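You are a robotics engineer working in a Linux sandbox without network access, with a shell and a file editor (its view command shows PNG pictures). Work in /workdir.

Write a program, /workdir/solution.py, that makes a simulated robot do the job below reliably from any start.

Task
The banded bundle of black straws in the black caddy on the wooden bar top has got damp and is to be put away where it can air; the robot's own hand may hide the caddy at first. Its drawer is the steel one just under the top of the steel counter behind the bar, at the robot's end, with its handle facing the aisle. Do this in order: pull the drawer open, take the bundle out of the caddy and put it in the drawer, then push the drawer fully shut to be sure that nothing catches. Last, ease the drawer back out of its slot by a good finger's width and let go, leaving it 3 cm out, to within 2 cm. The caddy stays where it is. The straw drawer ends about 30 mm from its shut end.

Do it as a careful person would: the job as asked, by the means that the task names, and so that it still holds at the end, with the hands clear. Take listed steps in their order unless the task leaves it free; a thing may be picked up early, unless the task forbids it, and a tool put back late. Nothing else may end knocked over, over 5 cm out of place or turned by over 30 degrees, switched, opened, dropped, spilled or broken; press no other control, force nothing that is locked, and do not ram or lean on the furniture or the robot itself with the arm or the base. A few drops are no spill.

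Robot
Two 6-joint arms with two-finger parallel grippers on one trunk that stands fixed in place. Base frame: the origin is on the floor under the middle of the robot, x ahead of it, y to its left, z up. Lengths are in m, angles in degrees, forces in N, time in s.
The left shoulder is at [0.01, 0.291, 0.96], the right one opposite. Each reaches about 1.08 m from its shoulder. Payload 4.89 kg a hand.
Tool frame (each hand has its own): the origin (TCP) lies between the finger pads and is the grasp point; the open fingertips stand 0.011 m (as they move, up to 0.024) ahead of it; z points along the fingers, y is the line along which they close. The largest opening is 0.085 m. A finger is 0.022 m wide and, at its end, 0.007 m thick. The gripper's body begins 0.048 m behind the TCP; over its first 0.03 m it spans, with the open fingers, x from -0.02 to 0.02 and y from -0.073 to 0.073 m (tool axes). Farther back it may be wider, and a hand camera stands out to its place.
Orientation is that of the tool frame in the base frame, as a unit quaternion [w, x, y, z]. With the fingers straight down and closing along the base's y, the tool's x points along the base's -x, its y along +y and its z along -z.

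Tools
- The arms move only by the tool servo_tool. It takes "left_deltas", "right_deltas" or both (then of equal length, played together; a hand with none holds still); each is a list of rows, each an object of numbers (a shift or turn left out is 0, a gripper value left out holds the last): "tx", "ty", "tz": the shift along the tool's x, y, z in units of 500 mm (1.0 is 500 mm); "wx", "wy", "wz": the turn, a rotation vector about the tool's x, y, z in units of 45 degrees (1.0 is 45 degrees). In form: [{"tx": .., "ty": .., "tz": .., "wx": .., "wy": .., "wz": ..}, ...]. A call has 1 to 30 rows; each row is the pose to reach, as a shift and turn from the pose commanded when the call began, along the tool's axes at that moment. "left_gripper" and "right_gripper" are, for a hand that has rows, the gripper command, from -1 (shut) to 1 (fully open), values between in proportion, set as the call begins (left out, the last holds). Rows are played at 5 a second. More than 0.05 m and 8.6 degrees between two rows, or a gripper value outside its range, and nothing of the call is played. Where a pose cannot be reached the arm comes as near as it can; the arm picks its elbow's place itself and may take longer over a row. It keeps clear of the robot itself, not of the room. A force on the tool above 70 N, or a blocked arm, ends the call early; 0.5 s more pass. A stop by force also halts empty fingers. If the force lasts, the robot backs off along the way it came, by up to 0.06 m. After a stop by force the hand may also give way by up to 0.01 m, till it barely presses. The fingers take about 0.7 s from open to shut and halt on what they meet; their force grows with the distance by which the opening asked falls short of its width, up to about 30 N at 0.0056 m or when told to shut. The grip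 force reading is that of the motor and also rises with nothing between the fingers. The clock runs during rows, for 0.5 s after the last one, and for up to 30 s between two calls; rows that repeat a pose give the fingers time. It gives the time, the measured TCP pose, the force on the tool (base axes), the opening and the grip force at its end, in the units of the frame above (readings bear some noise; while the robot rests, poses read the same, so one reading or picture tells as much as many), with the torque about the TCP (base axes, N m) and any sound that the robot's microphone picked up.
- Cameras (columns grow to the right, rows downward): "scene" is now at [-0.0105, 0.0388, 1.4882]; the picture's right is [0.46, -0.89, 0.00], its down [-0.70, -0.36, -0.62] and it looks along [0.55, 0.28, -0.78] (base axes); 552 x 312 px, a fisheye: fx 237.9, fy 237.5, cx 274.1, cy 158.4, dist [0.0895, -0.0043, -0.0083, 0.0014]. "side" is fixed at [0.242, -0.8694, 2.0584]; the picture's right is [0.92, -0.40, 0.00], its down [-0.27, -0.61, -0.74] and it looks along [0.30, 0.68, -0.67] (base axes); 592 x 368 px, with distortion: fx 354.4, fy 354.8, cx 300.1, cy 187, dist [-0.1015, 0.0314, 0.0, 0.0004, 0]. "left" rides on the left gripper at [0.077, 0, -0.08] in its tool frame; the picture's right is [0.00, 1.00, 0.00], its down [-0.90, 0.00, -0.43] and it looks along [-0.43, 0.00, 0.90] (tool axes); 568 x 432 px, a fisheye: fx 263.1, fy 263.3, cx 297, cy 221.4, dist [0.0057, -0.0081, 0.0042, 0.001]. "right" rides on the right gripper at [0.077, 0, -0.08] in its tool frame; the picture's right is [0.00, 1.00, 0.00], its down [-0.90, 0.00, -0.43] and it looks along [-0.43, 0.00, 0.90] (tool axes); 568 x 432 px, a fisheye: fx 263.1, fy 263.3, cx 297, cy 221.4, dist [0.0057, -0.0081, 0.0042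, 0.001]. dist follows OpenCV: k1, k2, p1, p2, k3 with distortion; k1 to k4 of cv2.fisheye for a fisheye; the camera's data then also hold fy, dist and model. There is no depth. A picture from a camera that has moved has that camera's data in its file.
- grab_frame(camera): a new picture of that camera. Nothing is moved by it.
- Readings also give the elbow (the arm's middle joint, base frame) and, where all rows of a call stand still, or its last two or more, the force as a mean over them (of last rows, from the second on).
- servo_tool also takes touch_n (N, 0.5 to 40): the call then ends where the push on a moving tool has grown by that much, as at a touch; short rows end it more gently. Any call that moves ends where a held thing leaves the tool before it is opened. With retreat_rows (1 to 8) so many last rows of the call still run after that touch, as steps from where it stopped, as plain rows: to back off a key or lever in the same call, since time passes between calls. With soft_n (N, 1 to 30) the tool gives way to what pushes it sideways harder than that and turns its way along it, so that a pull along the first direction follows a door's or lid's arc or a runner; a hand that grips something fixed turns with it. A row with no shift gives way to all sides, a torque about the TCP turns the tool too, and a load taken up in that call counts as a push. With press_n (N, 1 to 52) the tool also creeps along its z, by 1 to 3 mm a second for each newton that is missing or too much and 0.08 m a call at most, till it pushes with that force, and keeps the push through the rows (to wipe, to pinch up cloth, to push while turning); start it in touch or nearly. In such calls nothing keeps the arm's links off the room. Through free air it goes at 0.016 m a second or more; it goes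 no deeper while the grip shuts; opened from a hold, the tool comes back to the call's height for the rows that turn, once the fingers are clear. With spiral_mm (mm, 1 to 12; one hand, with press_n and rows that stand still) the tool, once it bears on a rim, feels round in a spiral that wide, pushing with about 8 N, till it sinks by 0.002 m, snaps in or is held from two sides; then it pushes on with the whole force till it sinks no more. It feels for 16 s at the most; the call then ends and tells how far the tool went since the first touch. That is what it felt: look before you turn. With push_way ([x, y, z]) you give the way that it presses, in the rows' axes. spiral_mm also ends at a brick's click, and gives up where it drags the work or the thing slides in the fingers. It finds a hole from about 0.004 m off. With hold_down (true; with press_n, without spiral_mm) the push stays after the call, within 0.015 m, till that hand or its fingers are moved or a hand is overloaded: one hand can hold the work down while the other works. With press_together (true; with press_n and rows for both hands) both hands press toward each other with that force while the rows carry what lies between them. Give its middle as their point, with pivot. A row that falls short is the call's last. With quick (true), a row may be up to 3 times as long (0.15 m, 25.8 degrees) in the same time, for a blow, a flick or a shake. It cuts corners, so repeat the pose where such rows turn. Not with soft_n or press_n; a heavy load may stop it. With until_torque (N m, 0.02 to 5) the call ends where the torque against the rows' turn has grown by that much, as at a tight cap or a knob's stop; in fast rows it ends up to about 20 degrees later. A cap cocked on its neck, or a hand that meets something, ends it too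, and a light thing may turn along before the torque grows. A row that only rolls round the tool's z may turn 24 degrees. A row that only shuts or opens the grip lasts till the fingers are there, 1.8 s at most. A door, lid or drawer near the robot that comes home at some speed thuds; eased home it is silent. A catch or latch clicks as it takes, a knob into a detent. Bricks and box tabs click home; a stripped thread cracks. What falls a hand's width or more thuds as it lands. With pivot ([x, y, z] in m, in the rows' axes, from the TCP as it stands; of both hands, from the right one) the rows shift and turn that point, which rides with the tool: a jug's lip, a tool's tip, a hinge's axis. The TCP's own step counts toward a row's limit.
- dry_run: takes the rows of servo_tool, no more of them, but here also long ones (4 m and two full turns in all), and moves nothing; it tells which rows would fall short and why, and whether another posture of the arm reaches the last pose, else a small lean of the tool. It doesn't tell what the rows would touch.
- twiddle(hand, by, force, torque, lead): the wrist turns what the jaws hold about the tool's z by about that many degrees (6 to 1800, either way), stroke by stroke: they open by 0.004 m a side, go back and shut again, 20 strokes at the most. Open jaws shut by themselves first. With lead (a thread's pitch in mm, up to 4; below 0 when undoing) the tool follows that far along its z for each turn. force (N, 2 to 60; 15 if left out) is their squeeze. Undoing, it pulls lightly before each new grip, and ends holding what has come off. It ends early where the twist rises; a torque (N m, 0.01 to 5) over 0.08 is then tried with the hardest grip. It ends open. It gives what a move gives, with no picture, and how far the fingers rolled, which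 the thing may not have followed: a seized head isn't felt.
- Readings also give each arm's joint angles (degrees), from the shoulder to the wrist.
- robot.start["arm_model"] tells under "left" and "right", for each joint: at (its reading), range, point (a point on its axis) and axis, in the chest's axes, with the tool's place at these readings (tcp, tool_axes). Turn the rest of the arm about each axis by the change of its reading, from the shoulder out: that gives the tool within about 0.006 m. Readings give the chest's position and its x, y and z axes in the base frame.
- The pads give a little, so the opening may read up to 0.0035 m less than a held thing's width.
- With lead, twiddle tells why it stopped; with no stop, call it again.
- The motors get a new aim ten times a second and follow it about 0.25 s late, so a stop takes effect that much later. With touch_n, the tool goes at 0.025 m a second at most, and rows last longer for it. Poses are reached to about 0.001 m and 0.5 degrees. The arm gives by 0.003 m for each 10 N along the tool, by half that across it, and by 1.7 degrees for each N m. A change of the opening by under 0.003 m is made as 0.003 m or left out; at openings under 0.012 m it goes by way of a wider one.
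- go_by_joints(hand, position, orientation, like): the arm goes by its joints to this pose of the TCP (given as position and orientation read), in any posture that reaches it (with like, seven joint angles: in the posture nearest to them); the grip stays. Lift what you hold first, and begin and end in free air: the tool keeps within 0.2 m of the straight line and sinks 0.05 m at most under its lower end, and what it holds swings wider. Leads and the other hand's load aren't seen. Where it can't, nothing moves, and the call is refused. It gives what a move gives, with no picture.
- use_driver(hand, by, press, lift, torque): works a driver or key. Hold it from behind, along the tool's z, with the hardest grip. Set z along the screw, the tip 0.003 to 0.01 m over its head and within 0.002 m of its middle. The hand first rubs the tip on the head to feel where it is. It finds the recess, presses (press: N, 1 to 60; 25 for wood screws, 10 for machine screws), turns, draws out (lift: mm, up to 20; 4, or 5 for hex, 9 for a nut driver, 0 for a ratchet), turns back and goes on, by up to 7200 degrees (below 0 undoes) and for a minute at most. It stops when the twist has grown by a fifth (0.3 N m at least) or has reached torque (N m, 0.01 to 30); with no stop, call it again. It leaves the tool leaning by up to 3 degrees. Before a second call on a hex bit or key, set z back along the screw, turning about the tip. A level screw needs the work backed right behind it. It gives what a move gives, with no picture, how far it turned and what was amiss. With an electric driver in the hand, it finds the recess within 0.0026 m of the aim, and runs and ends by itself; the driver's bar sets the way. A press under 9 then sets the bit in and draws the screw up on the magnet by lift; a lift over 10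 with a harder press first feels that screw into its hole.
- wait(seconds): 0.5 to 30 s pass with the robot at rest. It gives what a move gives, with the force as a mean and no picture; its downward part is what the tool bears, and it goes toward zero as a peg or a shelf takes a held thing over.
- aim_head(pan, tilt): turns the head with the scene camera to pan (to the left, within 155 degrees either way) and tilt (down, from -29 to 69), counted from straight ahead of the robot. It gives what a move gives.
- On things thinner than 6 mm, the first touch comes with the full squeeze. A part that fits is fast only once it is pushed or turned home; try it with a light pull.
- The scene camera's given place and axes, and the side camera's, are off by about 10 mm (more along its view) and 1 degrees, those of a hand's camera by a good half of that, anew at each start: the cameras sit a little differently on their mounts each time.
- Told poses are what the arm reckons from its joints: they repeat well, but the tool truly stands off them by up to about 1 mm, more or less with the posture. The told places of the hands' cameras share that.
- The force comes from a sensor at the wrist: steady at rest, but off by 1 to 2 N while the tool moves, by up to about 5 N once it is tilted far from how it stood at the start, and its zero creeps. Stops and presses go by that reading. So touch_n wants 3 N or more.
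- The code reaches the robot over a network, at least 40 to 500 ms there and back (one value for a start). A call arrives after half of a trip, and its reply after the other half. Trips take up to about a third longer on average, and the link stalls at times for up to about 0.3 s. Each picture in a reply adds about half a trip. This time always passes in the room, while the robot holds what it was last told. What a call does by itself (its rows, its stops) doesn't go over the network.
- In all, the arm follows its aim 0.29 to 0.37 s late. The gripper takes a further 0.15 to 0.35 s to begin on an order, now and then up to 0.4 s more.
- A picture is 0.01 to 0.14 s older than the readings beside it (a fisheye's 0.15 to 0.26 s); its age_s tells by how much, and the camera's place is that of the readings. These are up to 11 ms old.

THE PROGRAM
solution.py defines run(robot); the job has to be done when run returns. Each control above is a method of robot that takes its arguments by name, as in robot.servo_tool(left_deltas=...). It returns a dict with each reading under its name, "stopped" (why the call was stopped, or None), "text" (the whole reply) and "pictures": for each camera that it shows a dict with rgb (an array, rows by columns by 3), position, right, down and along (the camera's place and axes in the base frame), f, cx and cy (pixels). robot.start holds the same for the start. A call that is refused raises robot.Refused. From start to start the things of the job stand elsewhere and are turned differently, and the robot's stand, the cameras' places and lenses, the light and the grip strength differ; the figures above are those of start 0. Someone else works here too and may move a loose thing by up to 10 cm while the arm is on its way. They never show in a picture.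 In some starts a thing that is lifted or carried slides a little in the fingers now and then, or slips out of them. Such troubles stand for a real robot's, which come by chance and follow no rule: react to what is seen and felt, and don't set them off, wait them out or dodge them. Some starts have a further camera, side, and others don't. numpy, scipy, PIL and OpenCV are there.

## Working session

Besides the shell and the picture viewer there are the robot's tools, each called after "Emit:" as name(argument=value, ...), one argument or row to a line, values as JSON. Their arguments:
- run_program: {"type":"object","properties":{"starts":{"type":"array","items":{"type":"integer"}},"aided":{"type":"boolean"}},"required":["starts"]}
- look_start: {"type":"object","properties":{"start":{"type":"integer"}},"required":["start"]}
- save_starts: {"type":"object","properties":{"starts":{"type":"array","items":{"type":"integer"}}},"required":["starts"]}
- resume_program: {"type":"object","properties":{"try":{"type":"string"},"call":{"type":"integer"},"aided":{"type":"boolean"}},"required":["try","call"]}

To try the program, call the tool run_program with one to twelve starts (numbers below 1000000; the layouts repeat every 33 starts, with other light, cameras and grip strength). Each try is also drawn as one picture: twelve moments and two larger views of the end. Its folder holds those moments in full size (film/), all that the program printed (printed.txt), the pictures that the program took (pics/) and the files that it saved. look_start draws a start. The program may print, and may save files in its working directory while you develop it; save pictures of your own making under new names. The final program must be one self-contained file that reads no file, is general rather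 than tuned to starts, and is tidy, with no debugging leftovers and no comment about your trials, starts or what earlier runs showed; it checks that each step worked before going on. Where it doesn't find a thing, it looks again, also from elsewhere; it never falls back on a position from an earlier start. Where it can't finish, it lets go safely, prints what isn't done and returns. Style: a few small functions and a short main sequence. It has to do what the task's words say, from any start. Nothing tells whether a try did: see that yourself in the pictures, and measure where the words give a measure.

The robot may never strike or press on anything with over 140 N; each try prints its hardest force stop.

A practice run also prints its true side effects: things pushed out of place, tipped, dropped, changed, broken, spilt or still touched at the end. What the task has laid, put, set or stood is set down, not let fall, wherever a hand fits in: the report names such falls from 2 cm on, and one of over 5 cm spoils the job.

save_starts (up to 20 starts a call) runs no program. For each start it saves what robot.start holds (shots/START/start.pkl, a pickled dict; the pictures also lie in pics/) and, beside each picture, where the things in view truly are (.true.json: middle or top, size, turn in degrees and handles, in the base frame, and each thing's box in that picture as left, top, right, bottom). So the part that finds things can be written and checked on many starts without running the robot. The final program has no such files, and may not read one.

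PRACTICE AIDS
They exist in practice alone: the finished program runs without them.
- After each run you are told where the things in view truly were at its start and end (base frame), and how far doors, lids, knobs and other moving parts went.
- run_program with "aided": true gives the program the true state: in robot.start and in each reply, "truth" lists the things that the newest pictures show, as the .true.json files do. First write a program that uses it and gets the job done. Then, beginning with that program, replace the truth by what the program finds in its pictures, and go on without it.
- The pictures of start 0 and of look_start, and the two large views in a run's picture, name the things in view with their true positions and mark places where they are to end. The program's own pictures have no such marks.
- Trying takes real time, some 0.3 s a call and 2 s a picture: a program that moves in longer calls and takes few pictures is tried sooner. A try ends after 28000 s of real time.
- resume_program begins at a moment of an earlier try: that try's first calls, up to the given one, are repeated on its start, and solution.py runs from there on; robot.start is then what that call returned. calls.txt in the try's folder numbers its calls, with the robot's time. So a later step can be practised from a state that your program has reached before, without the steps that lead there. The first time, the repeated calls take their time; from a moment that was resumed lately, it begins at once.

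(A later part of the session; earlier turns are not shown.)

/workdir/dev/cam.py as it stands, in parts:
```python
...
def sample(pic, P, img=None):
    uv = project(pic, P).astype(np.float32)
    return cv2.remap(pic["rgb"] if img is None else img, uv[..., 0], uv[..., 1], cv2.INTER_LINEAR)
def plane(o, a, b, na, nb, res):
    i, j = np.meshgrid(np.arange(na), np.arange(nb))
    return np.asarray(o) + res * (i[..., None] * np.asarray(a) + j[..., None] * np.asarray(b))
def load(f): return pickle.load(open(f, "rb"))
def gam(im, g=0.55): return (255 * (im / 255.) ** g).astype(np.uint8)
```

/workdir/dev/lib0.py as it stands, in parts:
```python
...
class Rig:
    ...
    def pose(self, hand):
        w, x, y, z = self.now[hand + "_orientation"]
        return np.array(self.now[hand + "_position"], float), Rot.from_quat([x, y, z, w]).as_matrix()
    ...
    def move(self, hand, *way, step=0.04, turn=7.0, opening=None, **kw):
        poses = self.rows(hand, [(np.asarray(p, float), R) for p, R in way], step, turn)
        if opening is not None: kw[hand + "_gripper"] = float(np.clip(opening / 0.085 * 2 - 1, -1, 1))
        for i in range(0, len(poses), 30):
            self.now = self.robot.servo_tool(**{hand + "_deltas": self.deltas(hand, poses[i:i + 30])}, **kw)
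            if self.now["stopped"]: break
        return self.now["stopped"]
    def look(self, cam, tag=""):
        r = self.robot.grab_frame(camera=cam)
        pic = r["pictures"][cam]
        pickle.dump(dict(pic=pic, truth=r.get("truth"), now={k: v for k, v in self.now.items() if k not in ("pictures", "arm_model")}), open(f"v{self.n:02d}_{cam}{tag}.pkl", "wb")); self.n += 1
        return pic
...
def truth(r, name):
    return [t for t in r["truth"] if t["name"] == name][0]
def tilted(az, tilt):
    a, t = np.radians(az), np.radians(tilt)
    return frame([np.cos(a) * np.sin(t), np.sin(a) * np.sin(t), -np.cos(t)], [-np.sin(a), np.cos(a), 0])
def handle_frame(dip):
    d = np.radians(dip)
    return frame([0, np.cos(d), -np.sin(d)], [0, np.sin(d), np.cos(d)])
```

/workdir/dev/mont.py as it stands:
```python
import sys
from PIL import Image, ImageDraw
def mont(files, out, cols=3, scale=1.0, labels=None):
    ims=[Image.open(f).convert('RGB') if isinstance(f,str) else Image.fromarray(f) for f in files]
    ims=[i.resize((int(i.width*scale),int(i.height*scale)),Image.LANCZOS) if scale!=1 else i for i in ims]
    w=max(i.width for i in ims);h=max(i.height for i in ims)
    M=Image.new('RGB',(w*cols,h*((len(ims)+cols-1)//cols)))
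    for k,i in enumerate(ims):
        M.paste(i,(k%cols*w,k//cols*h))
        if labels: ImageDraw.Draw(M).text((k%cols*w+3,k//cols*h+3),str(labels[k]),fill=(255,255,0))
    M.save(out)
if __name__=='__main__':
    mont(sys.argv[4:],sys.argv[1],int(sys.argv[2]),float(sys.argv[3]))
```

Emit:
run_program(
  starts=[0],
  aided=true,
)

```text
start 0: the program ran to its end; ended at 33 s after 21 calls; force stops 0; side effects: underbar units drawer00 is still touched; picture: runs/003_start0/film.png
truly, at the start (base frame, m): straw drawer middle [0.67, 0.133, 0.755], slid to 0.0 (shut 0.0, open 0.36); banded straw bundle middle [1.0, 0.529, 1.209], turned -179.0 degrees
truly, at the end (base frame, m): straw drawer middle [0.67, -0.187, 0.755], slid to 0.3199 (shut 0.0, open 0.36); banded straw bundle middle [1.0, 0.529, 1.209], turned -179.0 degrees; straw drawer top [0.67, -0.105, 0.72], turned 0.0 degrees; tea light middle [0.64, -0.241, 0.727], turned -176.0 degrees; tea light middle [0.701, -0.24, 0.727], turned -178.0 degrees; tea light middle [0.76, -0.241, 0.727], turned -180.0 degrees; tea light middle [0.58, -0.24, 0.727], turned 173.0 degrees; tea light middle [0.521, -0.24, 0.727], turned 179.0 degrees; tea light middle [0.82, -0.239, 0.727], turned -176.0 degrees; tea light middle [0.7, -0.151, 0.727], turned -178.0 degrees; tea light middle [0.64, -0.15, 0.727], turned -177.0 degrees; tea light middle [0.76, -0.151, 0.727], turned -173.0 degrees; tea light middle [0.58, -0.149, 0.727], turned -177.0 degrees; tea light middle [0.82, -0.15, 0.727], turned 179.0 degrees; tea light middle [0.52, -0.15, 0.727], turned -180.0 degrees; bar towel middle [0.654, 0.17, 0.881], its own corners [[0.711, 0.271, 0.881], [0.708, 0.271, 0.883], [0.707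, 0.071, 0.883], [0.709, 0.071, 0.881]], 55% lying open
truly, parts that move: straw drawer slides from 0 (shut) to 360 (open) mm: 0 at the start, 0 to 319.9 on the way, 319.9 at the end; cleaning cupboard door turns from 0 (shut) to 100 (open) degrees: 0 at the start, 0 to 0 on the way, 0 at the end; glasswasher program dial turns from 0 (shut) to 240 (open) degrees: 0 at the start, 0 to 0 on the way, 0 at the end; glasswasher power button slides from 0 (shut) to 2 (open) mm: -0 at the start, -0 to -0 on the way, -0 at the end
3] op 0.04 gf 0.1 q [-0.1, 52.6, 0.0, 101.4, 154.4, 22.3, 0.5] stop None
closed right t 13.2 p [0.6707, -0.0624, 0.7767] F [-1.7, 0.2, 3.4] T [-0.07, -0.27, -0.53] op 0.0097 gf 29.7 q [0.0, 52.3, 0.0, 101.1, 152.7, 22.3, -0.9] stop None
pull right t 14.7 p [0.6707, -0.0646, 0.7768] F [3.8, 22.5, 3.3] T [-0.14, -0.17, -0.38] op 0.0097 gf 29.7 q [-0.3, 52.1, 0.0, 101.2, 151.8, 22.2, -1.8] stop None
pull right t 15.8 p [0.6704, -0.0798, 0.7767] F [1.6, 6.0, 2.9] T [-0.09, -0.15, -0.13] op 0.0097 gf 30.0 q [-1.7, 51.2, 0.0, 101.8, 147.9, 22.3, -5.7] stop None
pull right t 17.6 p [0.6708, -0.1315, 0.7766] F [1.1, 3.0, 3.3] T [-0.11, -0.11, -0.1] op 0.0097 gf 30.0 q [-6.6, 48.5, 0.0, 103.0, 134.8, 23.2, -18.2] stop None
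pull right t 19.3 p [0.6704, -0.1817, 0.7766] F [1.8, 3.4, 2.6] T [-0.13, -0.1, -0.13] op 0.0097 gf 29.9 q [-11.3, 46.8, 0.0, 102.8, 123.1, 25.0, -28.9] stop None
pull right t 21.1 p [0.6706, -0.231, 0.7768] F [-0.5, 3.3, 4.3] T [-0.12, -0.17, 0.02] op 0.0097 gf 29.5 q [-15.9, 45.9, 0.0, 101.5, 112.9, 27.3, -37.9] stop None
pull right t 22.8 p [0.6703, -0.2812, 0.7768] F [3.4, 3.7, 0.6] T [-0.16, -0.28, -0.49] op 0.0097 gf 29.4 q [-20.5, 45.8, 0.0, 99.5, 104.2, 30.1, -45.3] stop None
pull right t 24.5 p [0.6704, -0.3321, 0.777] F [4.0, 3.1, 2.7] T [-0.09, -0.28, -0.4] op 0.0097 gf 29.7 q [-24.9, 46.3, 0.0, 96.7, 96.7, 33.2, -51.4] stop None
pull right t 26.3 p [0.6704, -0.3817, 0.7767] F [3.3, 3.4, 2.6] T [-0.13, -0.25, -0.37] op 0.0097 gf 30.2 q [-29.0, 47.3, 0.0, 93.3, 90.4, 36.2, -56.2] stop None
clock: 26.3
left_position: [0.3516, 0.164, 1.3204]
left_orientation: [0.001, 0.0, 1.0, 0.0]
left_force: [0.4, 0.2, 0.2]
left_ft_torque: [-0.02, 0.07, 0.01]
left_opening: 0.0851
left_gripper_force: 0.1
left_joint angles: [21.1, -11.1, 0.0, 72.9, 61.9, 90.0, 21.1]
left_elbow: [-0.019, 0.443, 1.377]
right_position: [0.6704, -0.3817, 0.7767]
right_orientation: [-0.001, -0.003, 0.83, 0.558]
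right_force: [3.3, 3.4, 2.6]
right_ft_torque: [-0.13, -0.25, -0.37]
right_opening: 0.0097
right_gripper_force: 30.2
right_joint angles: [-29.0, 47.3, 0.0, 93.3, 90.4, 36.2, -56.2]
right_elbow: [0.337, -0.5653, 1.248]
right joints allow a turn about the tool's z of: [230.0, -120.0]
chest position: [-0.0001, 0.0002, 0.9598]
chest axes: [[1.0, 0.0, 0.0], [0.0, 1.0, -0.0001], [0.0, 0.0001, 1.0]]
head pan, tilt: [27.2, 51.6]
 left t 32.7 p [0.6198, -0.1135, 1.1001] F [0.5, -0.6, -0.4] T [0.06, 0.05, 0.0] op 0.0851 gf 0.1 q [34.4, 33.3, 0.0, 55.6, 98.3, 92.4, 14.2] stop None
```

```bash
cd /workdir; head -12 runs/003_start0/printed.txt | cut -c1-250; python3 dev/mont.py /tmp/a.png 3 1.1 $(ls runs/003_start0/pics/*.png | grep -v 000_); cd dev; python3 - <<'EOF'
from cam import *
import glob
for f in sorted(glob.glob('../runs/003_start0/v*.pkl'))[-1:]:
    for t in load(f)['truth'][:5]: print(t)
EOF
```

```text
 right t 6.4 p [0.6712, -0.0999, 0.7912] F [-1.5, -0.2, -0.1] T [-0.09, -0.13, -0.27] op 0.04 gf 0.2 q [-3.6, 48.5, 0.0, 103.3, 143.7, 22.3, -9.0] stop None
touch right t 9.4 p [0.6709, -0.0576, 0.7753] F [-1.7, -1.5, 0.2] T [-0.16, -0.15, -0.34] op 0.04 gf 0.1 q [0.3, 53.0, 0.0, 100.8, 154.2, 21.5, 0.2] stop stopped in row 2 (right hand): the force on the tool changed by as much as was asked; the comman
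clock: 9.4
left_position: [0.3516, 0.1642, 1.3203]
left_orientation: [0.001, 0.0, 1.0, 0.0]
left_force: [0.1, 0.2, 0.2]
left_ft_torque: [-0.02, 0.0, -0.01]
left_opening: 0.0851
left_gripper_force: 0.2
left_joint angles: [21.1, -11.1, 0.0, 72.9, 61.9, 90.0, 21.1]
left_elbow: [-0.019, 0.443, 1.377]
ri
{'name': 'straw drawer', 'centre': [0.67, -0.187, 0.755], 'handles': [[0.67, -0.383, 0.776]], 'moves': 'slides', 'axis': [0.0, -1.0, 0.0], 'now': 0.3199, 'shut_open': [0.0, 0.36]}
{'name': 'banded straw bundle', 'centre': [1.0, 0.529, 1.209], 'size': [0.041, 0.041, 0.21], 'yaw': -179.0, 'tilt': 0, 'foot_top_z': [1.104, 1.314]}
{'name': 'straw drawer', 'top': [0.67, -0.105, 0.72], 'size': [0.376, 0.426], 'yaw': 0.0}
{'name': 'tea light', 'centre': [0.64, -0.241, 0.727], 'size': [0.038, 0.037, 0.015], 'yaw': -176.0, 'tilt': 0, 'foot_top_z': [0.72, 0.735]}
{'name': 'tea light', 'centre': [0.701, -0.239, 0.727], 'size': [0.038, 0.037, 0.015], 'yaw': -178.0, 'tilt': 0, 'foot_top_z': [0.72, 0.735]}
```

View /tmp/a.png

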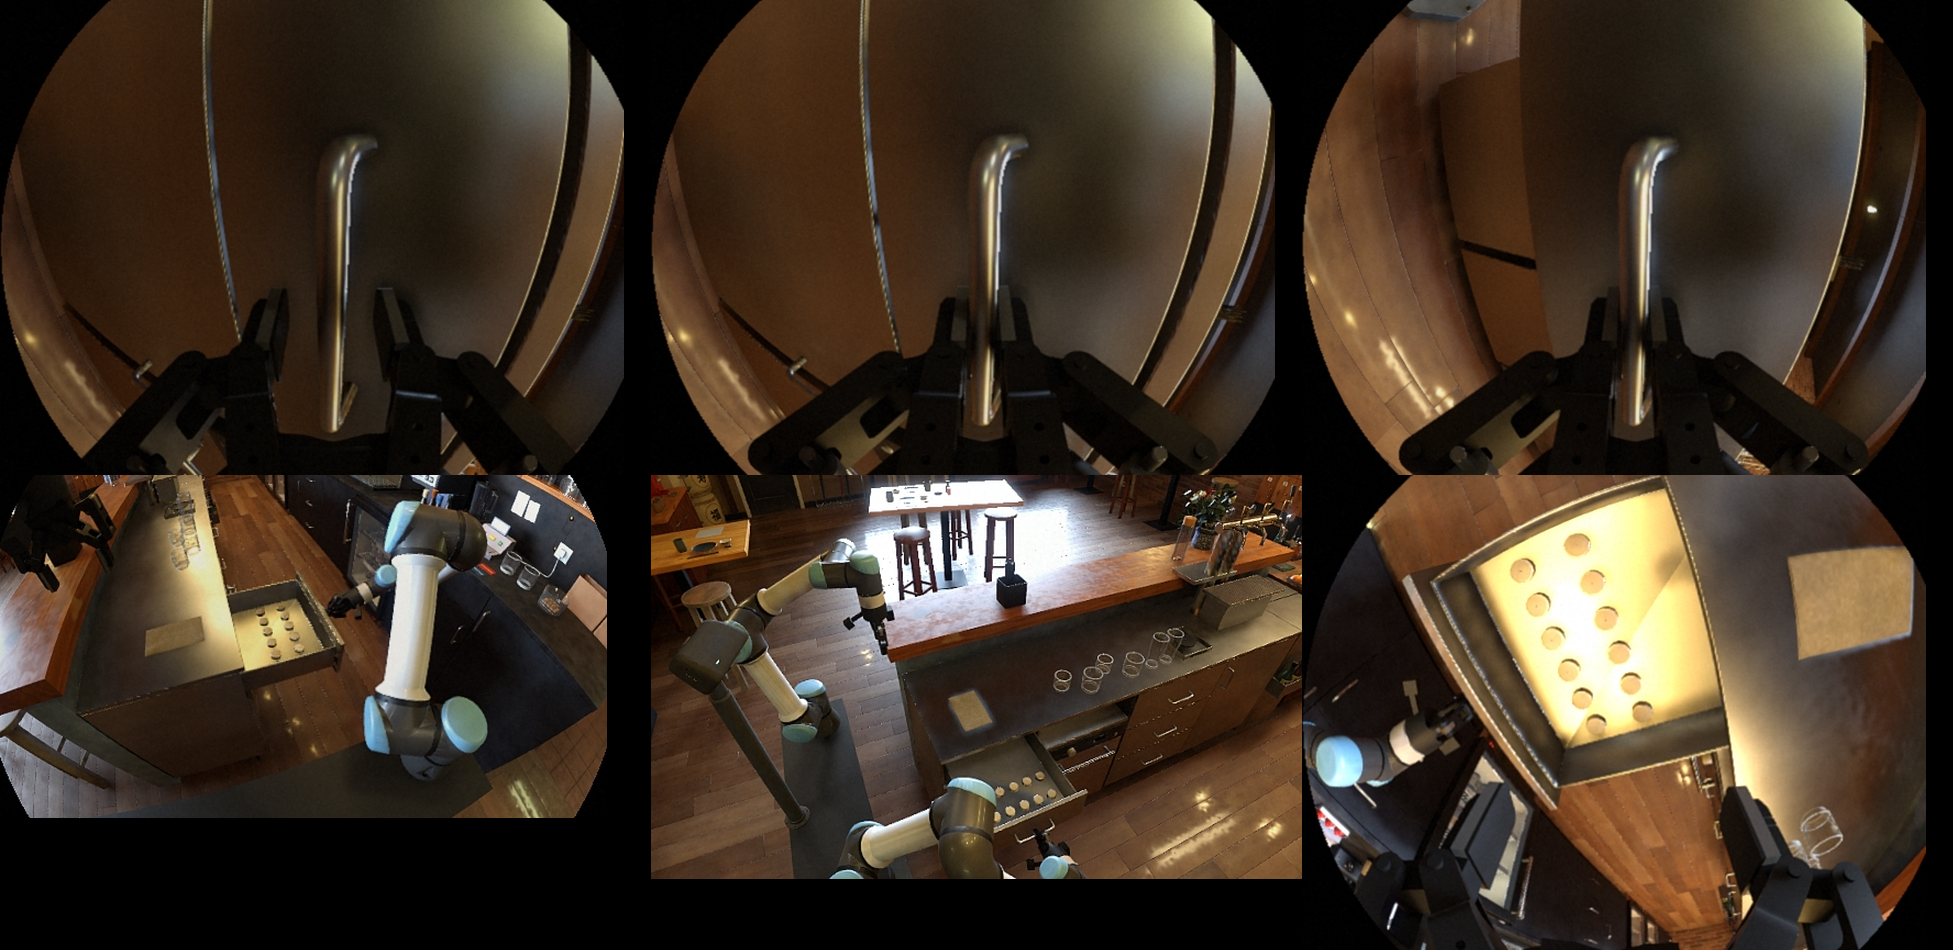

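```bash
cd /workdir/dev; python3 - <<'EOF'
from cam import *; from mont import mont
def top(p,z,x0,x1,y0,y1,res,step=0.1):
    im=gam(sample(p,plane([x1,y1,z],[0,-1,0],[-1,0,0],int((y1-y0)/res),int((x1-x0)/res),res))).copy()
    for y in np.arange(np.ceil(y0/step),y1/step)*step:
        u=int((y1-y)/res); cv2.line(im,(u,0),(u,8),(0,255,0),1); cv2.putText(im,f'{y:.1f}',(u-12,20),0,0.35,(0,255,0))
        for x in np.arange(np.ceil(x0/step),x1/step)*step: cv2.circle(im,(u,int((x1-x)/res)),1,(0,255,0),-1)
    for x in np.arange(np.ceil(x0/step),x1/step)*step:
        v=int((x1-x)/res); cv2.putText(im,f'{x:.1f}',(0,v+4),0,0.35,(0,255,0))
    return im
s=load('../shots/0/start.pkl')['pictures']
a=load('../runs/002_start0/v04_left.pkl')['pic']
b=load('../runs/003_start0/v05_left.pkl')['pic']
ims=[top(s['right'],0.0,0.2,1.4,-1.3,0.2,0.002),top(s['right'],0.9,0.2,1.4,-1.3,0.2,0.002),top(a,1.10,0.3,1.5,-0.2,1.3,0.002),top(s['left'],1.10,0.3,1.5,-0.2,1.3,0.002),top(b,0.88,0.35,0.95,-0.45,0.3,0.001),top(b,0.72,0.35,0.95,-0.45,0.3,0.001)]
mont(ims,'/tmp/a.png',2,1)
EOF
```

```text
(no output)
```

View /tmp/a.png

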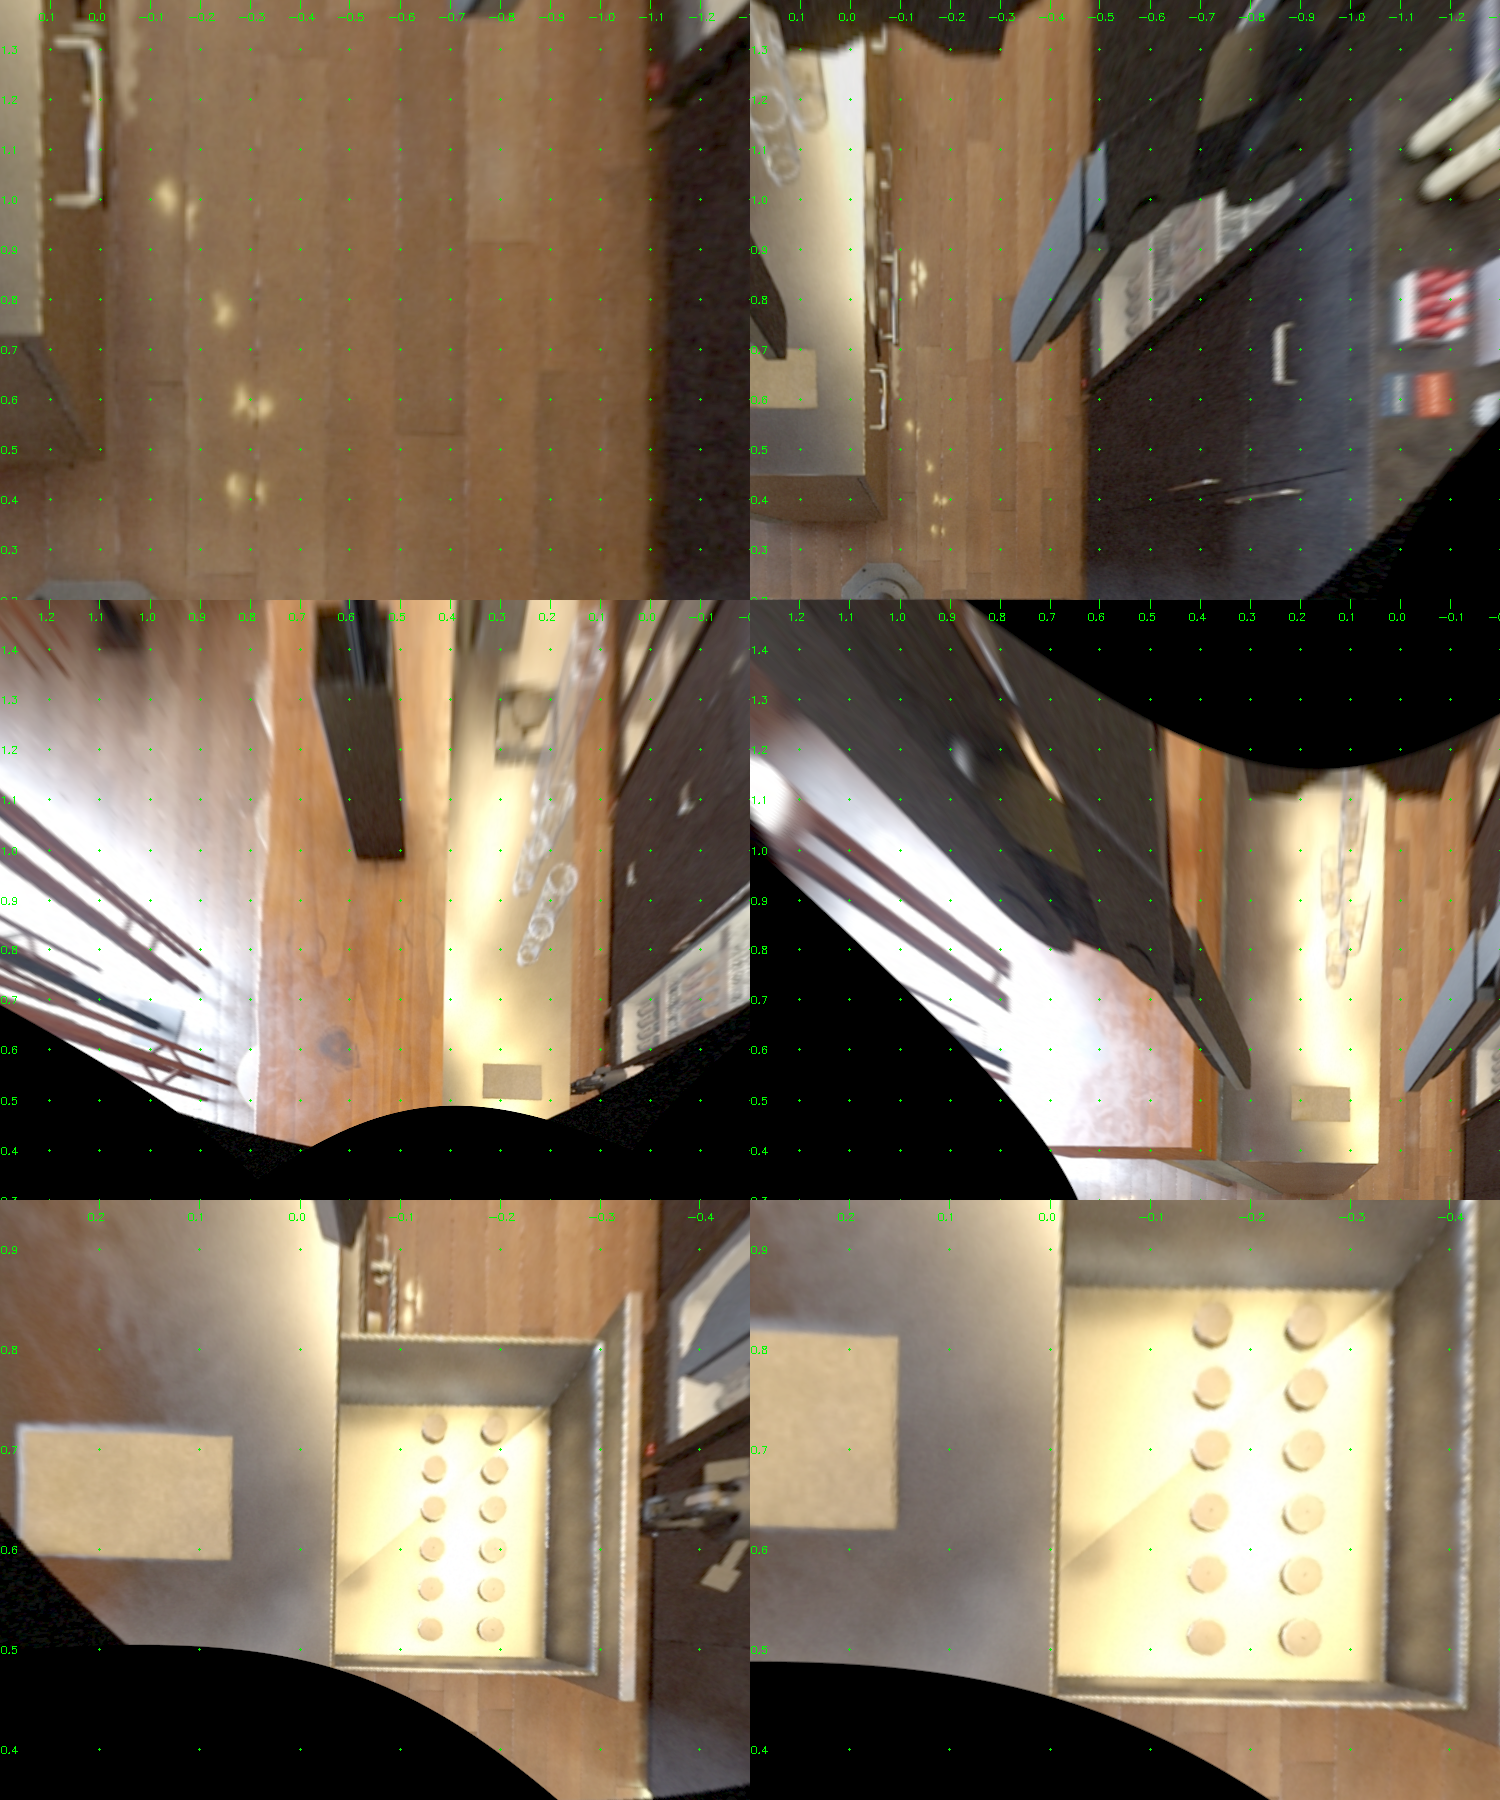

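```bash
cd /workdir/dev; cat > e3.py <<'EOF'
def aim(az, tilt, roll=0.0):
    return tilted(az, tilt) @ Rot.from_euler("z", roll, degrees=True).as_matrix()
def B(g):
    t = truth(g.now, "banded straw bundle"); return np.array(t["centre"])
def rep(g, msg, hand="left"):
    t = truth(g.now, "banded straw bundle"); n = g.now
    print(f"{msg:8s} t={n['clock']:.0f} p={n[hand+'_position']} op={n[hand+'_opening']} F={n[hand+'_force']} q={n[hand+'_joint angles']} B={t['centre']} tilt={t.get('tilt')} yaw={t['yaw']} dr={truth(n,'straw drawer')['now']}", (n["stopped"] or "")[:110], n.get("sound", ""))
def run(robot):
    g = Rig(robot)
    h = np.array(truth(robot.start, "straw drawer")["handles"][0]); b = B(g)
    g.move("right", ([0.58, -0.42, 1.2], handle_frame(50))); g.look("right", "_farA")
    g.move("right", ([0.68, -0.45, 0.98], handle_frame(25))); g.look("right", "_farB")
    R = handle_frame(12)
    g.move("right", (h - 0.15 * R[:, 2], R), opening=0.036); g.look("right", "_nearA")
    R = handle_frame(35)
    g.move("right", (h - 0.08 * R[:, 2], R)); g.look("right", "_nearB")
    g.move("right", (h - 0.025 * R[:, 2], R))
    g.move("right", (h + 0.02 * R[:, 2], R), touch_n=5); rep(g, "touch", "right")
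    p = g.pose("right")[0]
    g.move("right", (p - 0.004 * R[:, 2], R))
    p = g.pose("right")[0]
    g.move("right", *[(p, R)] * 6, opening=0, soft_n=3); rep(g, "closed", "right")
    p0, R = g.pose("right")
    for d in (0.008, 0.016, 0.03):
        g.move("right", (p0 - d * Y, R), step=0.004); rep(g, "pull", "right")
    g.move("right", (p0 - 0.352 * Y, R), step=0.015); rep(g, "open", "right")
    g.move("left", ([h[0] - 0.02, h[1] - 0.05, 1.15], aim(-20, -15))); g.look("left", "_drawer"); rep(g, "drawer")
    g.move("left", ([h[0] - 0.12, h[1] + 0.3, 1.48], aim(35, 40))); g.look("left", "_survA"); rep(g, "survA")
    g.move("left", ([h[0] - 0.12, h[1] + 0.72, 1.48], aim(-5, 40))); g.look("left", "_survB"); rep(g, "survB")
    for i in range(3):
        b = B(g); t = b + [0, 0, 0.048]
        az = np.degrees(np.arctan2(b[1] - 0.42, b[0] - 0.06)) - 5
        R = aim(az, 45)
        g.move("left", (t - 0.17 * R[:, 2], R), opening=0.085); g.look("left", "_mid"); rep(g, "mid")
        R = aim(az, 75)
        g.move("left", (t - 0.09 * R[:, 2], R)); g.look("left", "_pre"); rep(g, "pre")
        if np.linalg.norm(B(g) - b) < 0.005: break
    t = t - 0.005 * R[:, 2]
    g.move("left", (t, R), step=0.015); g.look("left", "_at"); rep(g, "at")
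    g.move("left", *[(t, R)] * 6, opening=0); g.look("left", "_held"); rep(g, "held")
    g.move("left", (t + 0.135 * Z, R), step=0.015); g.look("left", "_lift"); rep(g, "lift")
    q = np.array([h[0] - 0.03, h[1] + 0.25, 1.36])
    g.move("left", (q, aim(-15, 70)), step=0.03); rep(g, "back")
    q = np.array([h[0] - 0.07, h[1] + 0.15, 1.1])
    g.move("left", (q, aim(-15, 15)), step=0.03); rep(g, "down")
    q = np.array([h[0] - 0.07, h[1] - 0.045, 0.98])
    g.move("left", (g.pose("left")[0], aim(-10, 15, ROLL / 2)), (q + [0, 0.1, 0.03], aim(0, 15, ROLL)), (q, None), step=0.03); g.look("left", "_over"); rep(g, "over")
    q[2] = 0.78
    g.move("left", (q, None), step=0.02); rep(g, "low")
    q[2] = 0.73
    g.move("left", (q, None), touch_n=6); g.look("left", "_down"); g.look("side"); rep(g, "touch")
    p, R = g.pose("left")
    g.move("left", *[(p, R)] * 4, opening=0.058); rep(g, "let go")
    g.move("left", (p + 0.25 * Z, R), step=0.03); g.look("left", "_laid"); rep(g, "up")
    R = g.pose("right")[1]
    g.move("right", (p0 - 0.03 * Y, R), step=0.015); rep(g, "push", "right")
    g.move("right", (p0 + 0.012 * Y, R), touch_n=25); rep(g, "shut", "right"); print(g.now["text"][:400].replace("\n", " | "))
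    g.move("right", (p0 - 0.031 * Y, R), step=0.004); rep(g, "ease", "right")
    p = g.pose("right")[0]
    g.move("right", *[(p, R)] * 4, opening=0.03); rep(g, "let go", "right")
    g.move("right", (p - 0.08 * R[:, 2], R), step=0.02); g.look("right", "_end"); rep(g, "clear", "right")
ROLL = 180
EOF
cat lib0.py e3.py > ../solution.py; grep -n "joints allow" ../runs/00*/printed.txt
```

```text
../runs/002_start0/printed.txt:20:right joints allow a turn about the tool's z of: [210.0, -130.0]
../runs/002_start0/printed.txt:24:dict_keys(['stopped', 'text', 'clock', 'left_position', 'left_orientation', 'left_force', 'left_ft_torque', 'left_opening', 'left_gripper_force', 'left_joint angles', 'left_elbow', 'right_position', 'right_orientation', 'right_force', 'right_ft_torque', 'right_opening', 'right_gripper_force', 'right_joint angles', 'right_elbow', "right joints allow a turn about the tool's z of", 'chest position', 'chest axes', 'head pan, tilt', 'truth', 'pictures']) []
../runs/003_start0/printed.txt:40:right joints allow a turn about the tool's z of: [230.0, -120.0]
```

Emit:
run_program(
  starts=[0],
  aided=true,
)

```text
start 0: the program ran to its end; ended at 96 s after 49 calls; force stops 0; side effects: straws broken; picture: runs/004_start0/film.png
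truly, at the start (base frame, m): straw drawer middle [0.67, 0.133, 0.755], slid to 0.0 (shut 0.0, open 0.36); banded straw bundle middle [1.0, 0.529, 1.209], turned -179.0 degrees
truly, at the end (base frame, m): straw drawer middle [0.67, 0.103, 0.755], slid to 0.0296 (shut 0.0, open 0.36); banded straw bundle middle [0.648, 0.211, 0.737], turned -89.0 degrees; tea light middle [0.64, 0.05, 0.727], turned -176.0 degrees; tea light middle [0.701, 0.051, 0.727], turned -178.0 degrees; tea light middle [0.58, 0.051, 0.727], turned 173.0 degrees; tea light middle [0.76, 0.05, 0.727], turned -180.0 degrees; tea light middle [0.521, 0.051, 0.727], turned 179.0 degrees; tea light middle [0.82, 0.051, 0.727], turned -176.0 degrees; bar towel middle [0.654, 0.17, 0.881], its own corners [[0.711, 0.271, 0.881], [0.708, 0.271, 0.883], [0.707, 0.071, 0.883], [0.709, 0.071, 0.881]], 55% lying open; tea light middle [0.64, 0.14, 0.727], turned -177.0 degrees; tea light middle [0.7, 0.14, 0.727], turned -178.0 degrees; tea light middle [0.76, 0.14, 0.727], turned -173.0 degrees; tea light middle [0.58, 0.141, 0.727], turned -177.0 degrees; tea light middle [0.52, 0.141, 0.727], turned -180.0 degrees; tea light middle [0.82, 0.14, 0.727], turned 179.0 degrees; glasswasher program dial middle [1.05, -0.052, 0.647], turned to 0.0 degrees (shut 0.0, open 240.0)
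truly, parts that move: straw drawer slides from 0 (shut) to 360 (open) mm: 0 at the start, 0 to 353.6 on the way, 29.6 at the end; glasswasher program dial turns from 0 (shut) to 240 (open) degrees: 0 at the start, 0 to 0 on the way, 0 at the end; cleaning cupboard door turns from 0 (shut) to 100 (open) degrees: 0 at the start, 0 to 0 on the way, 0 at the end
1.0998] op=0.0317 F=[0.9, -0.7, -0.5] q=[20.0, 10.3, 0.0, 90.0, 115.4, 91.3, 4.8] B=[0.562, 0.098, 1.071] tilt=59 yaw=150.0 dr=0.3533  
over     t=68 p=[0.5999, -0.1075, 0.9803] op=0.0317 F=[1.4, -0.5, -1.6] q=[37.0, 32.7, 0.0, 75.7, 120.4, 99.0, -143.9] B=[0.648, -0.107, 0.975] tilt=89 yaw=-84.0 dr=0.3533  
low      t=72 p=[0.5999, -0.1081, 0.7802] op=0.0317 F=[0.6, -0.2, -0.7] q=[37.0, 46.4, 0.0, 85.0, 143.4, 99.0, -143.9] B=[0.648, -0.107, 0.775] tilt=89 yaw=-84.0 dr=0.3533  
touch    t=74 p=[0.5999, -0.1086, 0.7462] op=0.0317 F=[0.9, -1.0, -0.5] q=[37.0, 49.6, 0.0, 85.2, 146.9, 98.9, -143.9] B=[0.649, -0.108, 0.741] tilt=89 yaw=-85.0 dr=0.3536 stopped in row 2 (left hand): the force on the tool changed by as much as was asked; the commanded pose now li 
let go   t=77 p=[0.5999, -0.1084, 0.7462] op=0.0583 F=[0.8, -0.5, -1.0] q=[37.0, 49.6, 0.0, 85.3, 146.9, 98.9, -143.9] B=[0.648, -0.113, 0.737] tilt=89 yaw=-89.0 dr=0.3536  
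up       t=80 p=[0.6, -0.1089, 0.9959] op=0.0583 F=[0.4, -0.1, -1.6] q=[37.1, 32.1, 0.0, 74.4, 118.6, 98.9, -143.9] B=[0.648, -0.113, 0.737] tilt=89 yaw=-89.0 dr=0.3536  
push     t=86 p=[0.6695, -0.0934, 0.777] op=0.0097 F=[-6.7, -3.7, 0.2] q=[-0.6, 46.4, 0.0, 103.3, 150.0, 34.9, -0.3] B=[0.648, 0.209, 0.737] tilt=89 yaw=-89.0 dr=0.0315  
shut     t=89 p=[0.6694, -0.0617, 0.7766] op=0.0097 F=[-3.9, -4.4, 0.1] q=[2.4, 47.8, 0.0, 101.7, 153.8, 35.1, 4.6] B=[0.648, 0.241, 0.737] tilt=89 yaw=-89.0 dr=-0.0 stopped in row 2 (right hand): the force on the tool changed by as much as was asked; the commanded pose now l 
clock: 88.7 | left_position: [0.6, -0.1086, 0.9957] | left_orientation: [0.001, 0.991, 0.001, 0.13] | left_force: [0.6, -0.8, -0.8] | left_ft_torque: [0.11, 0.06, 0.0] | left_opening: 0.0583 | left_gripper_force: 0.1 | left_joint angles: [37.1, 32.1, 0.0, 74.4, 118.6, 98.9, -143.8] | left_elbow: [0.2358, 0.278, 1.3201] | right_position: [0.6694, -0.0617, 0.7766] | right_orientation: [0.005, -0.001, 0.887, 0.462] | righ
ease     t=91 p=[0.6694, -0.0914, 0.7769] op=0.0097 F=[-5.5, 3.2, -0.9] q=[-0.4, 46.4, 0.0, 102.7, 148.6, 35.0, -0.9] B=[0.648, 0.211, 0.737] tilt=89 yaw=-89.0 dr=0.0296  
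let go   t=94 p=[0.6706, -0.0939, 0.7775] op=0.0299 F=[-1.0, 0.2, 0.1] q=[-0.6, 46.3, 0.0, 102.9, 149.0, 35.0, -0.6] B=[0.648, 0.211, 0.737] tilt=89 yaw=-89.0 dr=0.0296  
clear    t=95 p=[0.6688, -0.1569, 0.823] op=0.0299 F=[-1.3, 0.0, -0.1] q=[-6.6, 38.5, 0.0, 105.2, 135.0, 35.4, -10.9] B=[0.648, 0.211, 0.737] tilt=89 yaw=-89.0 dr=0.0296
```

```bash
cd /workdir; head -18 runs/004_start0/printed.txt | cut -c1-210; cd dev; python3 - <<'EOF'
from cam import *; from mont import mont
import glob
fs=[f for f in sorted(glob.glob('../runs/004_start0/v*left*.pkl'))]
mont([load(f)['pic']['rgb'] for f in fs],'/tmp/a.png',4,0.85,[f.split('/')[-1] for f in fs])
for f in fs[5:]:
    d=load(f); print(f[-14:],d['now']['left_gripper_force'],[t for t in d['truth'] if 'bundle' in t['name']])
EOF
```

```text
touch    t=15 p=[0.6701, -0.0595, 0.7729] op=0.0363 F=[-1.2, -1.6, -0.4] q=[2.6, 48.4, 0.0, 101.1, 153.2, 34.8, 4.6] B=[1.0, 0.529, 1.209] tilt=0 yaw=-179.0 dr=-0.0 stopped in row 2 (right hand): the force on t
closed   t=18 p=[0.6697, -0.0628, 0.777] op=0.0097 F=[-2.3, 0.2, 2.8] q=[2.3, 47.7, 0.0, 101.4, 152.5, 35.1, 3.9] B=[1.0, 0.529, 1.209] tilt=0 yaw=-179.0 dr=0.0003  
pull     t=20 p=[0.6697, -0.0643, 0.7772] op=0.0097 F=[-0.4, 18.5, 3.6] q=[2.1, 47.6, 0.0, 101.3, 151.7, 34.8, 3.2] B=[1.0, 0.529, 1.209] tilt=0 yaw=-179.0 dr=0.0018  
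pull     t=22 p=[0.6698, -0.0844, 0.7773] op=0.0097 F=[-1.2, 3.3, 4.1] q=[0.4, 46.6, 0.0, 102.3, 149.3, 35.3, 0.3] B=[1.0, 0.529, 1.209] tilt=0 yaw=-179.0 dr=0.022  
pull     t=23 p=[0.6696, -0.093, 0.7775] op=0.0097 F=[-3.7, 3.2, 4.6] q=[-0.5, 46.3, 0.0, 102.9, 148.7, 34.9, -1.0] B=[1.0, 0.529, 1.209] tilt=0 yaw=-179.0 dr=0.0307  
open     t=29 p=[0.6696, -0.4151, 0.7771] op=0.0097 F=[2.8, 3.5, 7.7] q=[-29.7, 42.9, 0.0, 96.7, 104.2, 44.5, -45.2] B=[1.0, 0.529, 1.209] tilt=0 yaw=-179.0 dr=0.3523  
drawer   t=32 p=[0.5988, -0.0665, 1.1775] op=0.0851 F=[-1.2, 0.3, 1.5] q=[30.6, 51.7, 0.0, 5.6, 45.5, 87.5, 13.7] B=[1.0, 0.529, 1.209] tilt=0 yaw=-179.0 dr=0.3528  
survA    t=35 p=[0.552, 0.2375, 1.4796] op=0.0851 F=[0.7, -2.1, -0.9] q=[19.4, 4.3, 0.0, 48.2, 78.7, 121.0, 46.7] B=[1.0, 0.529, 1.209] tilt=0 yaw=-179.0 dr=0.3531  
survB    t=39 p=[0.5481, 0.6562, 1.4826] op=0.0851 F=[1.6, -2.7, -2.7] q=[-55.6, -1.0, 0.0, 52.6, 74.7, 56.0, -53.3] B=[1.0, 0.529, 1.209] tilt=0 yaw=-179.0 dr=0.3532  
mid      t=42 p=[0.8794, 0.5258, 1.3757] op=0.0851 F=[0.9, -2.6, -2.2] q=[-20.6, 29.3, 0.0, 38.3, 110.5, 76.7, -13.9] B=[1.0, 0.529, 1.209] tilt=0 yaw=-179.0 dr=0.3532  
pre      t=45 p=[0.9138, 0.5267, 1.2805] op=0.0851 F=[0.1, -4.1, -4.5] q=[-21.5, 28.7, 0.0, 74.0, 176.9, 70.9, -5.4] B=[1.0, 0.529, 1.209] tilt=0 yaw=-179.0 dr=0.3532  
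at       t=47 p=[0.9954, 0.5289, 1.2583] op=0.0851 F=[-0.7, -4.3, -5.1] q=[-19.2, 41.4, 0.0, 56.6, 172.4, 72.8, -4.4] B=[1.0, 0.529, 1.209] tilt=0 yaw=-179.0 dr=0.3532  
held     t=50 p=[0.9946, 0.5291, 1.2585] op=0.0319 F=[-0.6, -5.0, -5.1] q=[-19.2, 41.3, 0.0, 56.7, 172.2, 72.9, -4.7] B=[1.001, 0.53, 1.209] tilt=0 yaw=-179.0 dr=0.3532  
lift     t=54 p=[0.9948, 0.528, 1.3928] op=0.0319 F=[-0.1, -3.9, -5.9] q=[-19.1, 42.3, 0.0, 35.1, 151.6, 73.0, -4.7] B=[1.0, 0.528, 1.344] tilt=0 yaw=177.0 dr=0.3532  
back     t=58 p=[0.6409, 0.1865, 1.3584] op=0.0317 F=[1.4, -3.9, -6.3] q=[6.4, -6.3, 0.0, 101.4, 165.0, 82.0, -3.1] B=[0.642, 0.187, 1.309] tilt=4 yaw=157.0 dr=0.3533  
down     t=61 p=[0.5997, 0.087, 1.0998] op=0.0317 F=[0.9, -0.7, -0.5] q=[20.0, 10.3, 0.0, 90.0, 115.4, 91.3, 4.8] B=[0.562, 0.098, 1.071] tilt=59 yaw=150.0 dr=0.3533  
over     t=68 p=[0.5999, -0.1075, 0.9803] op=0.0317 F=[1.4, -0.5, -1.6] q=[37.0, 32.7, 0.0, 75.7, 120.4, 99.0, -143.9] B=[0.648, -0.107, 0.975] tilt=89 yaw=-84.0 dr=0.3533  
low      t=72 p=[0.5999, -0.1081, 0.7802] op=0.0317 F=[0.6, -0.2, -0.7] q=[37.0, 46.4, 0.0, 85.0, 143.4, 99.0, -143.9] B=[0.648, -0.107, 0.775] tilt=89 yaw=-84.0 dr=0.3533  
09_left_at.pkl 0.1 [{'name': 'banded straw bundle', 'centre': [1.0, 0.529, 1.209], 'size': [0.041, 0.041, 0.21], 'yaw': -179.0, 'tilt': 0, 'foot_top_z': [1.104, 1.314]}]
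_left_held.pkl 26.0 [{'name': 'banded straw bundle', 'centre': [1.001, 0.53, 1.209], 'size': [0.041, 0.041, 0.21], 'yaw': -179.0, 'tilt': 0, 'foot_top_z': [1.104, 1.314]}]
_left_lift.pkl 25.5 [{'name': 'banded straw bundle', 'centre': [1.001, 0.528, 1.344], 'size': [0.041, 0.041, 0.21], 'yaw': 177.0, 'tilt': 0, 'foot_top_z': [1.238, 1.449]}]
_left_over.pkl 24.6 [{'name': 'banded straw bundle', 'centre': [0.648, -0.107, 0.975], 'size': [0.041, 0.041, 0.21], 'yaw': -84.0, 'tilt': 89, 'foot_top_z': [0.95, 0.999]}]
_left_down.pkl 24.6 [{'name': 'banded straw bundle', 'centre': [0.649, -0.108, 0.741], 'size': [0.041, 0.041, 0.21], 'yaw': -85.0, 'tilt': 89, 'foot_top_z': [0.716, 0.765]}]
_left_laid.pkl 0.1 [{'name': 'banded straw bundle', 'centre': [0.648, -0.113, 0.737], 'size': [0.041, 0.041, 0.21], 'yaw': -89.0, 'tilt': 89, 'foot_top_z': [0.709, 0.766]}]
```

View /tmp/a.png

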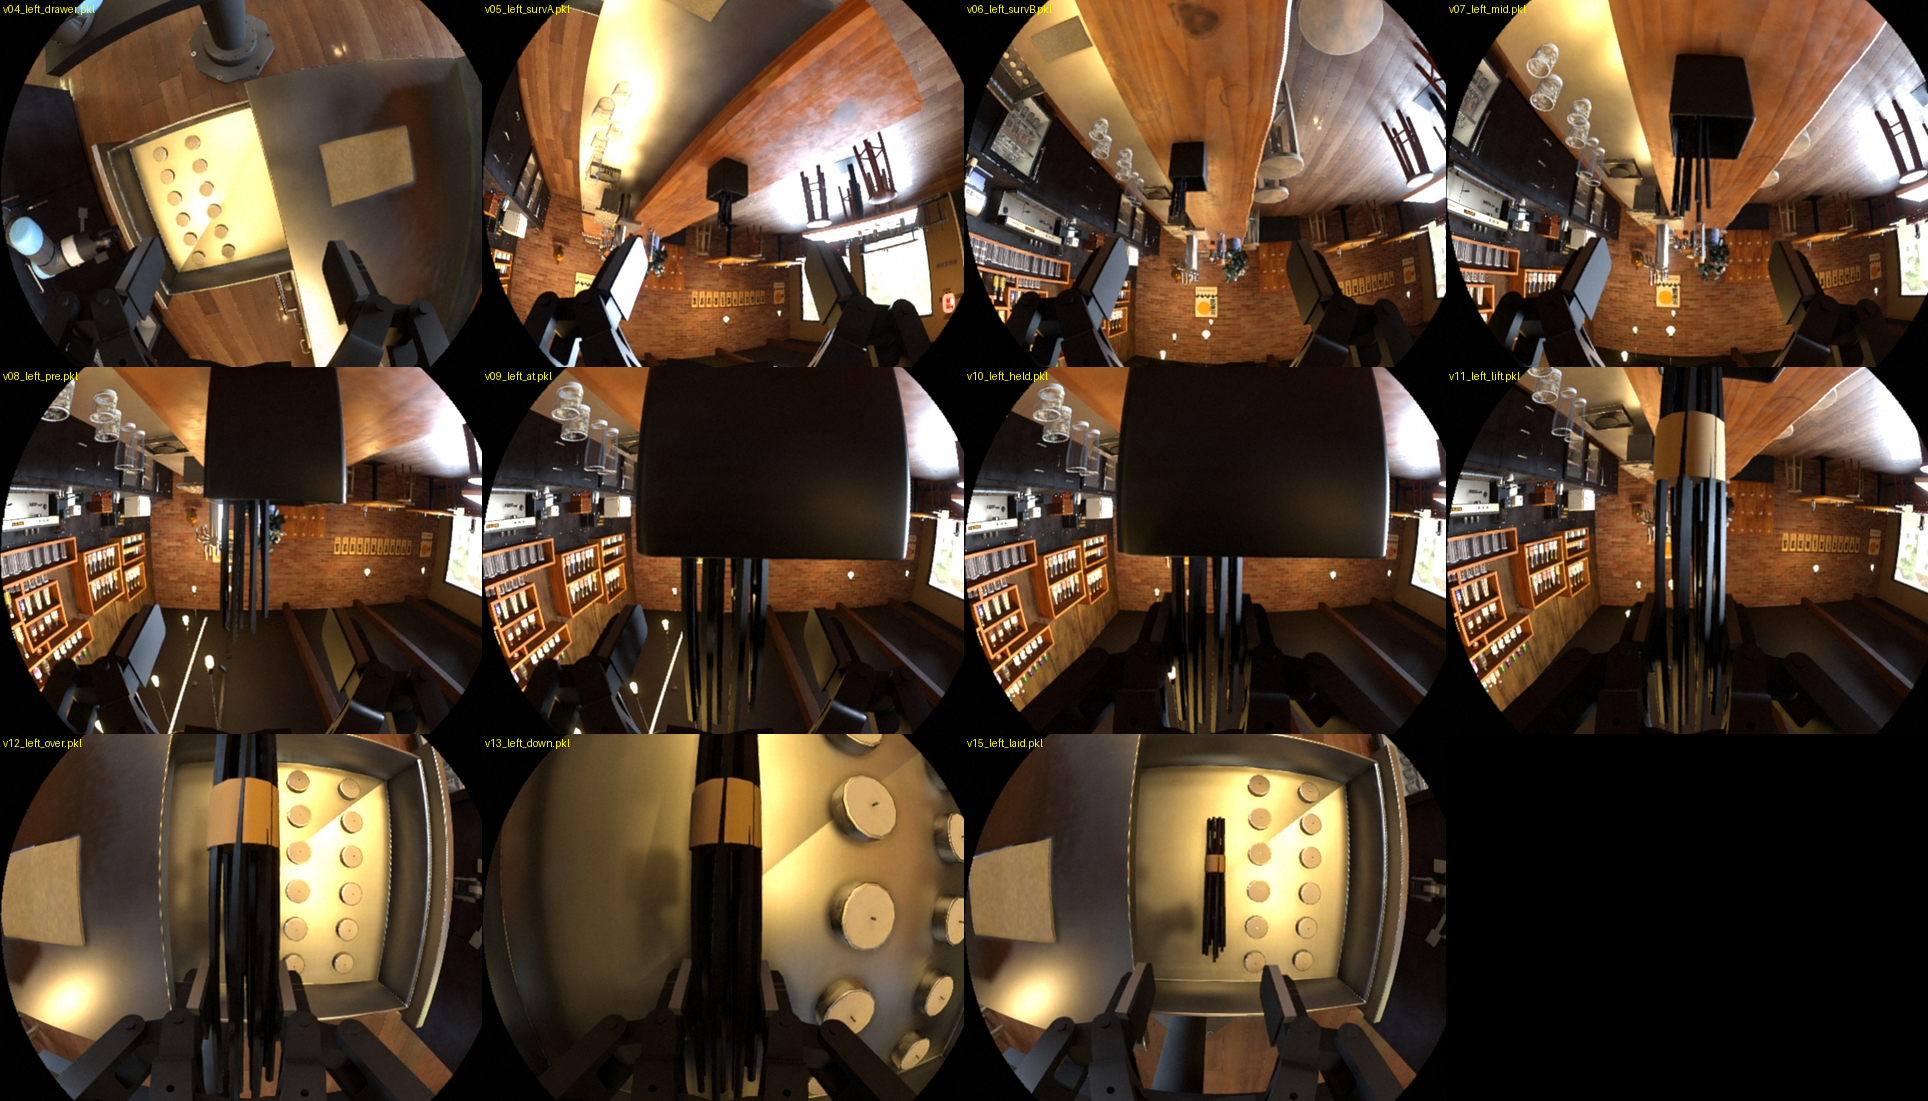

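```bash
cd /workdir; sed -n 24,32p runs/004_start0/calls.txt; cd dev; cat > e4.py <<'EOF'
def run(robot):
    g = Rig(robot)
    p, R = g.pose("left")
    for o in (0.05, 0.046, 0.043, 0.040, 0.037, 0.034):
        g.move("left", *[(p, R)] * 3, opening=o); n = g.now
        print(o, n["left_opening"], n["left_gripper_force"], n["left_force"], n["stopped"], [l for l in n["text"].split("\n") if "sound" in l or "hear" in l])
    g.move("left", (p + 0.03 * Z, R), step=0.015); n = g.now
    print(o, n["left_opening"], n["left_gripper_force"], n["left_force"], n["stopped"])
EOF
cat lib0.py e4.py > ../solution.py
```

```text
24 42.7 s grab_frame
25 44.8 s servo_tool
26 45.0 s grab_frame
27 47.3 s servo_tool
28 47.6 s grab_frame
29 50.5 s servo_tool
30 50.8 s grab_frame
31 53.7 s servo_tool
32 54.0 s grab_frame
```

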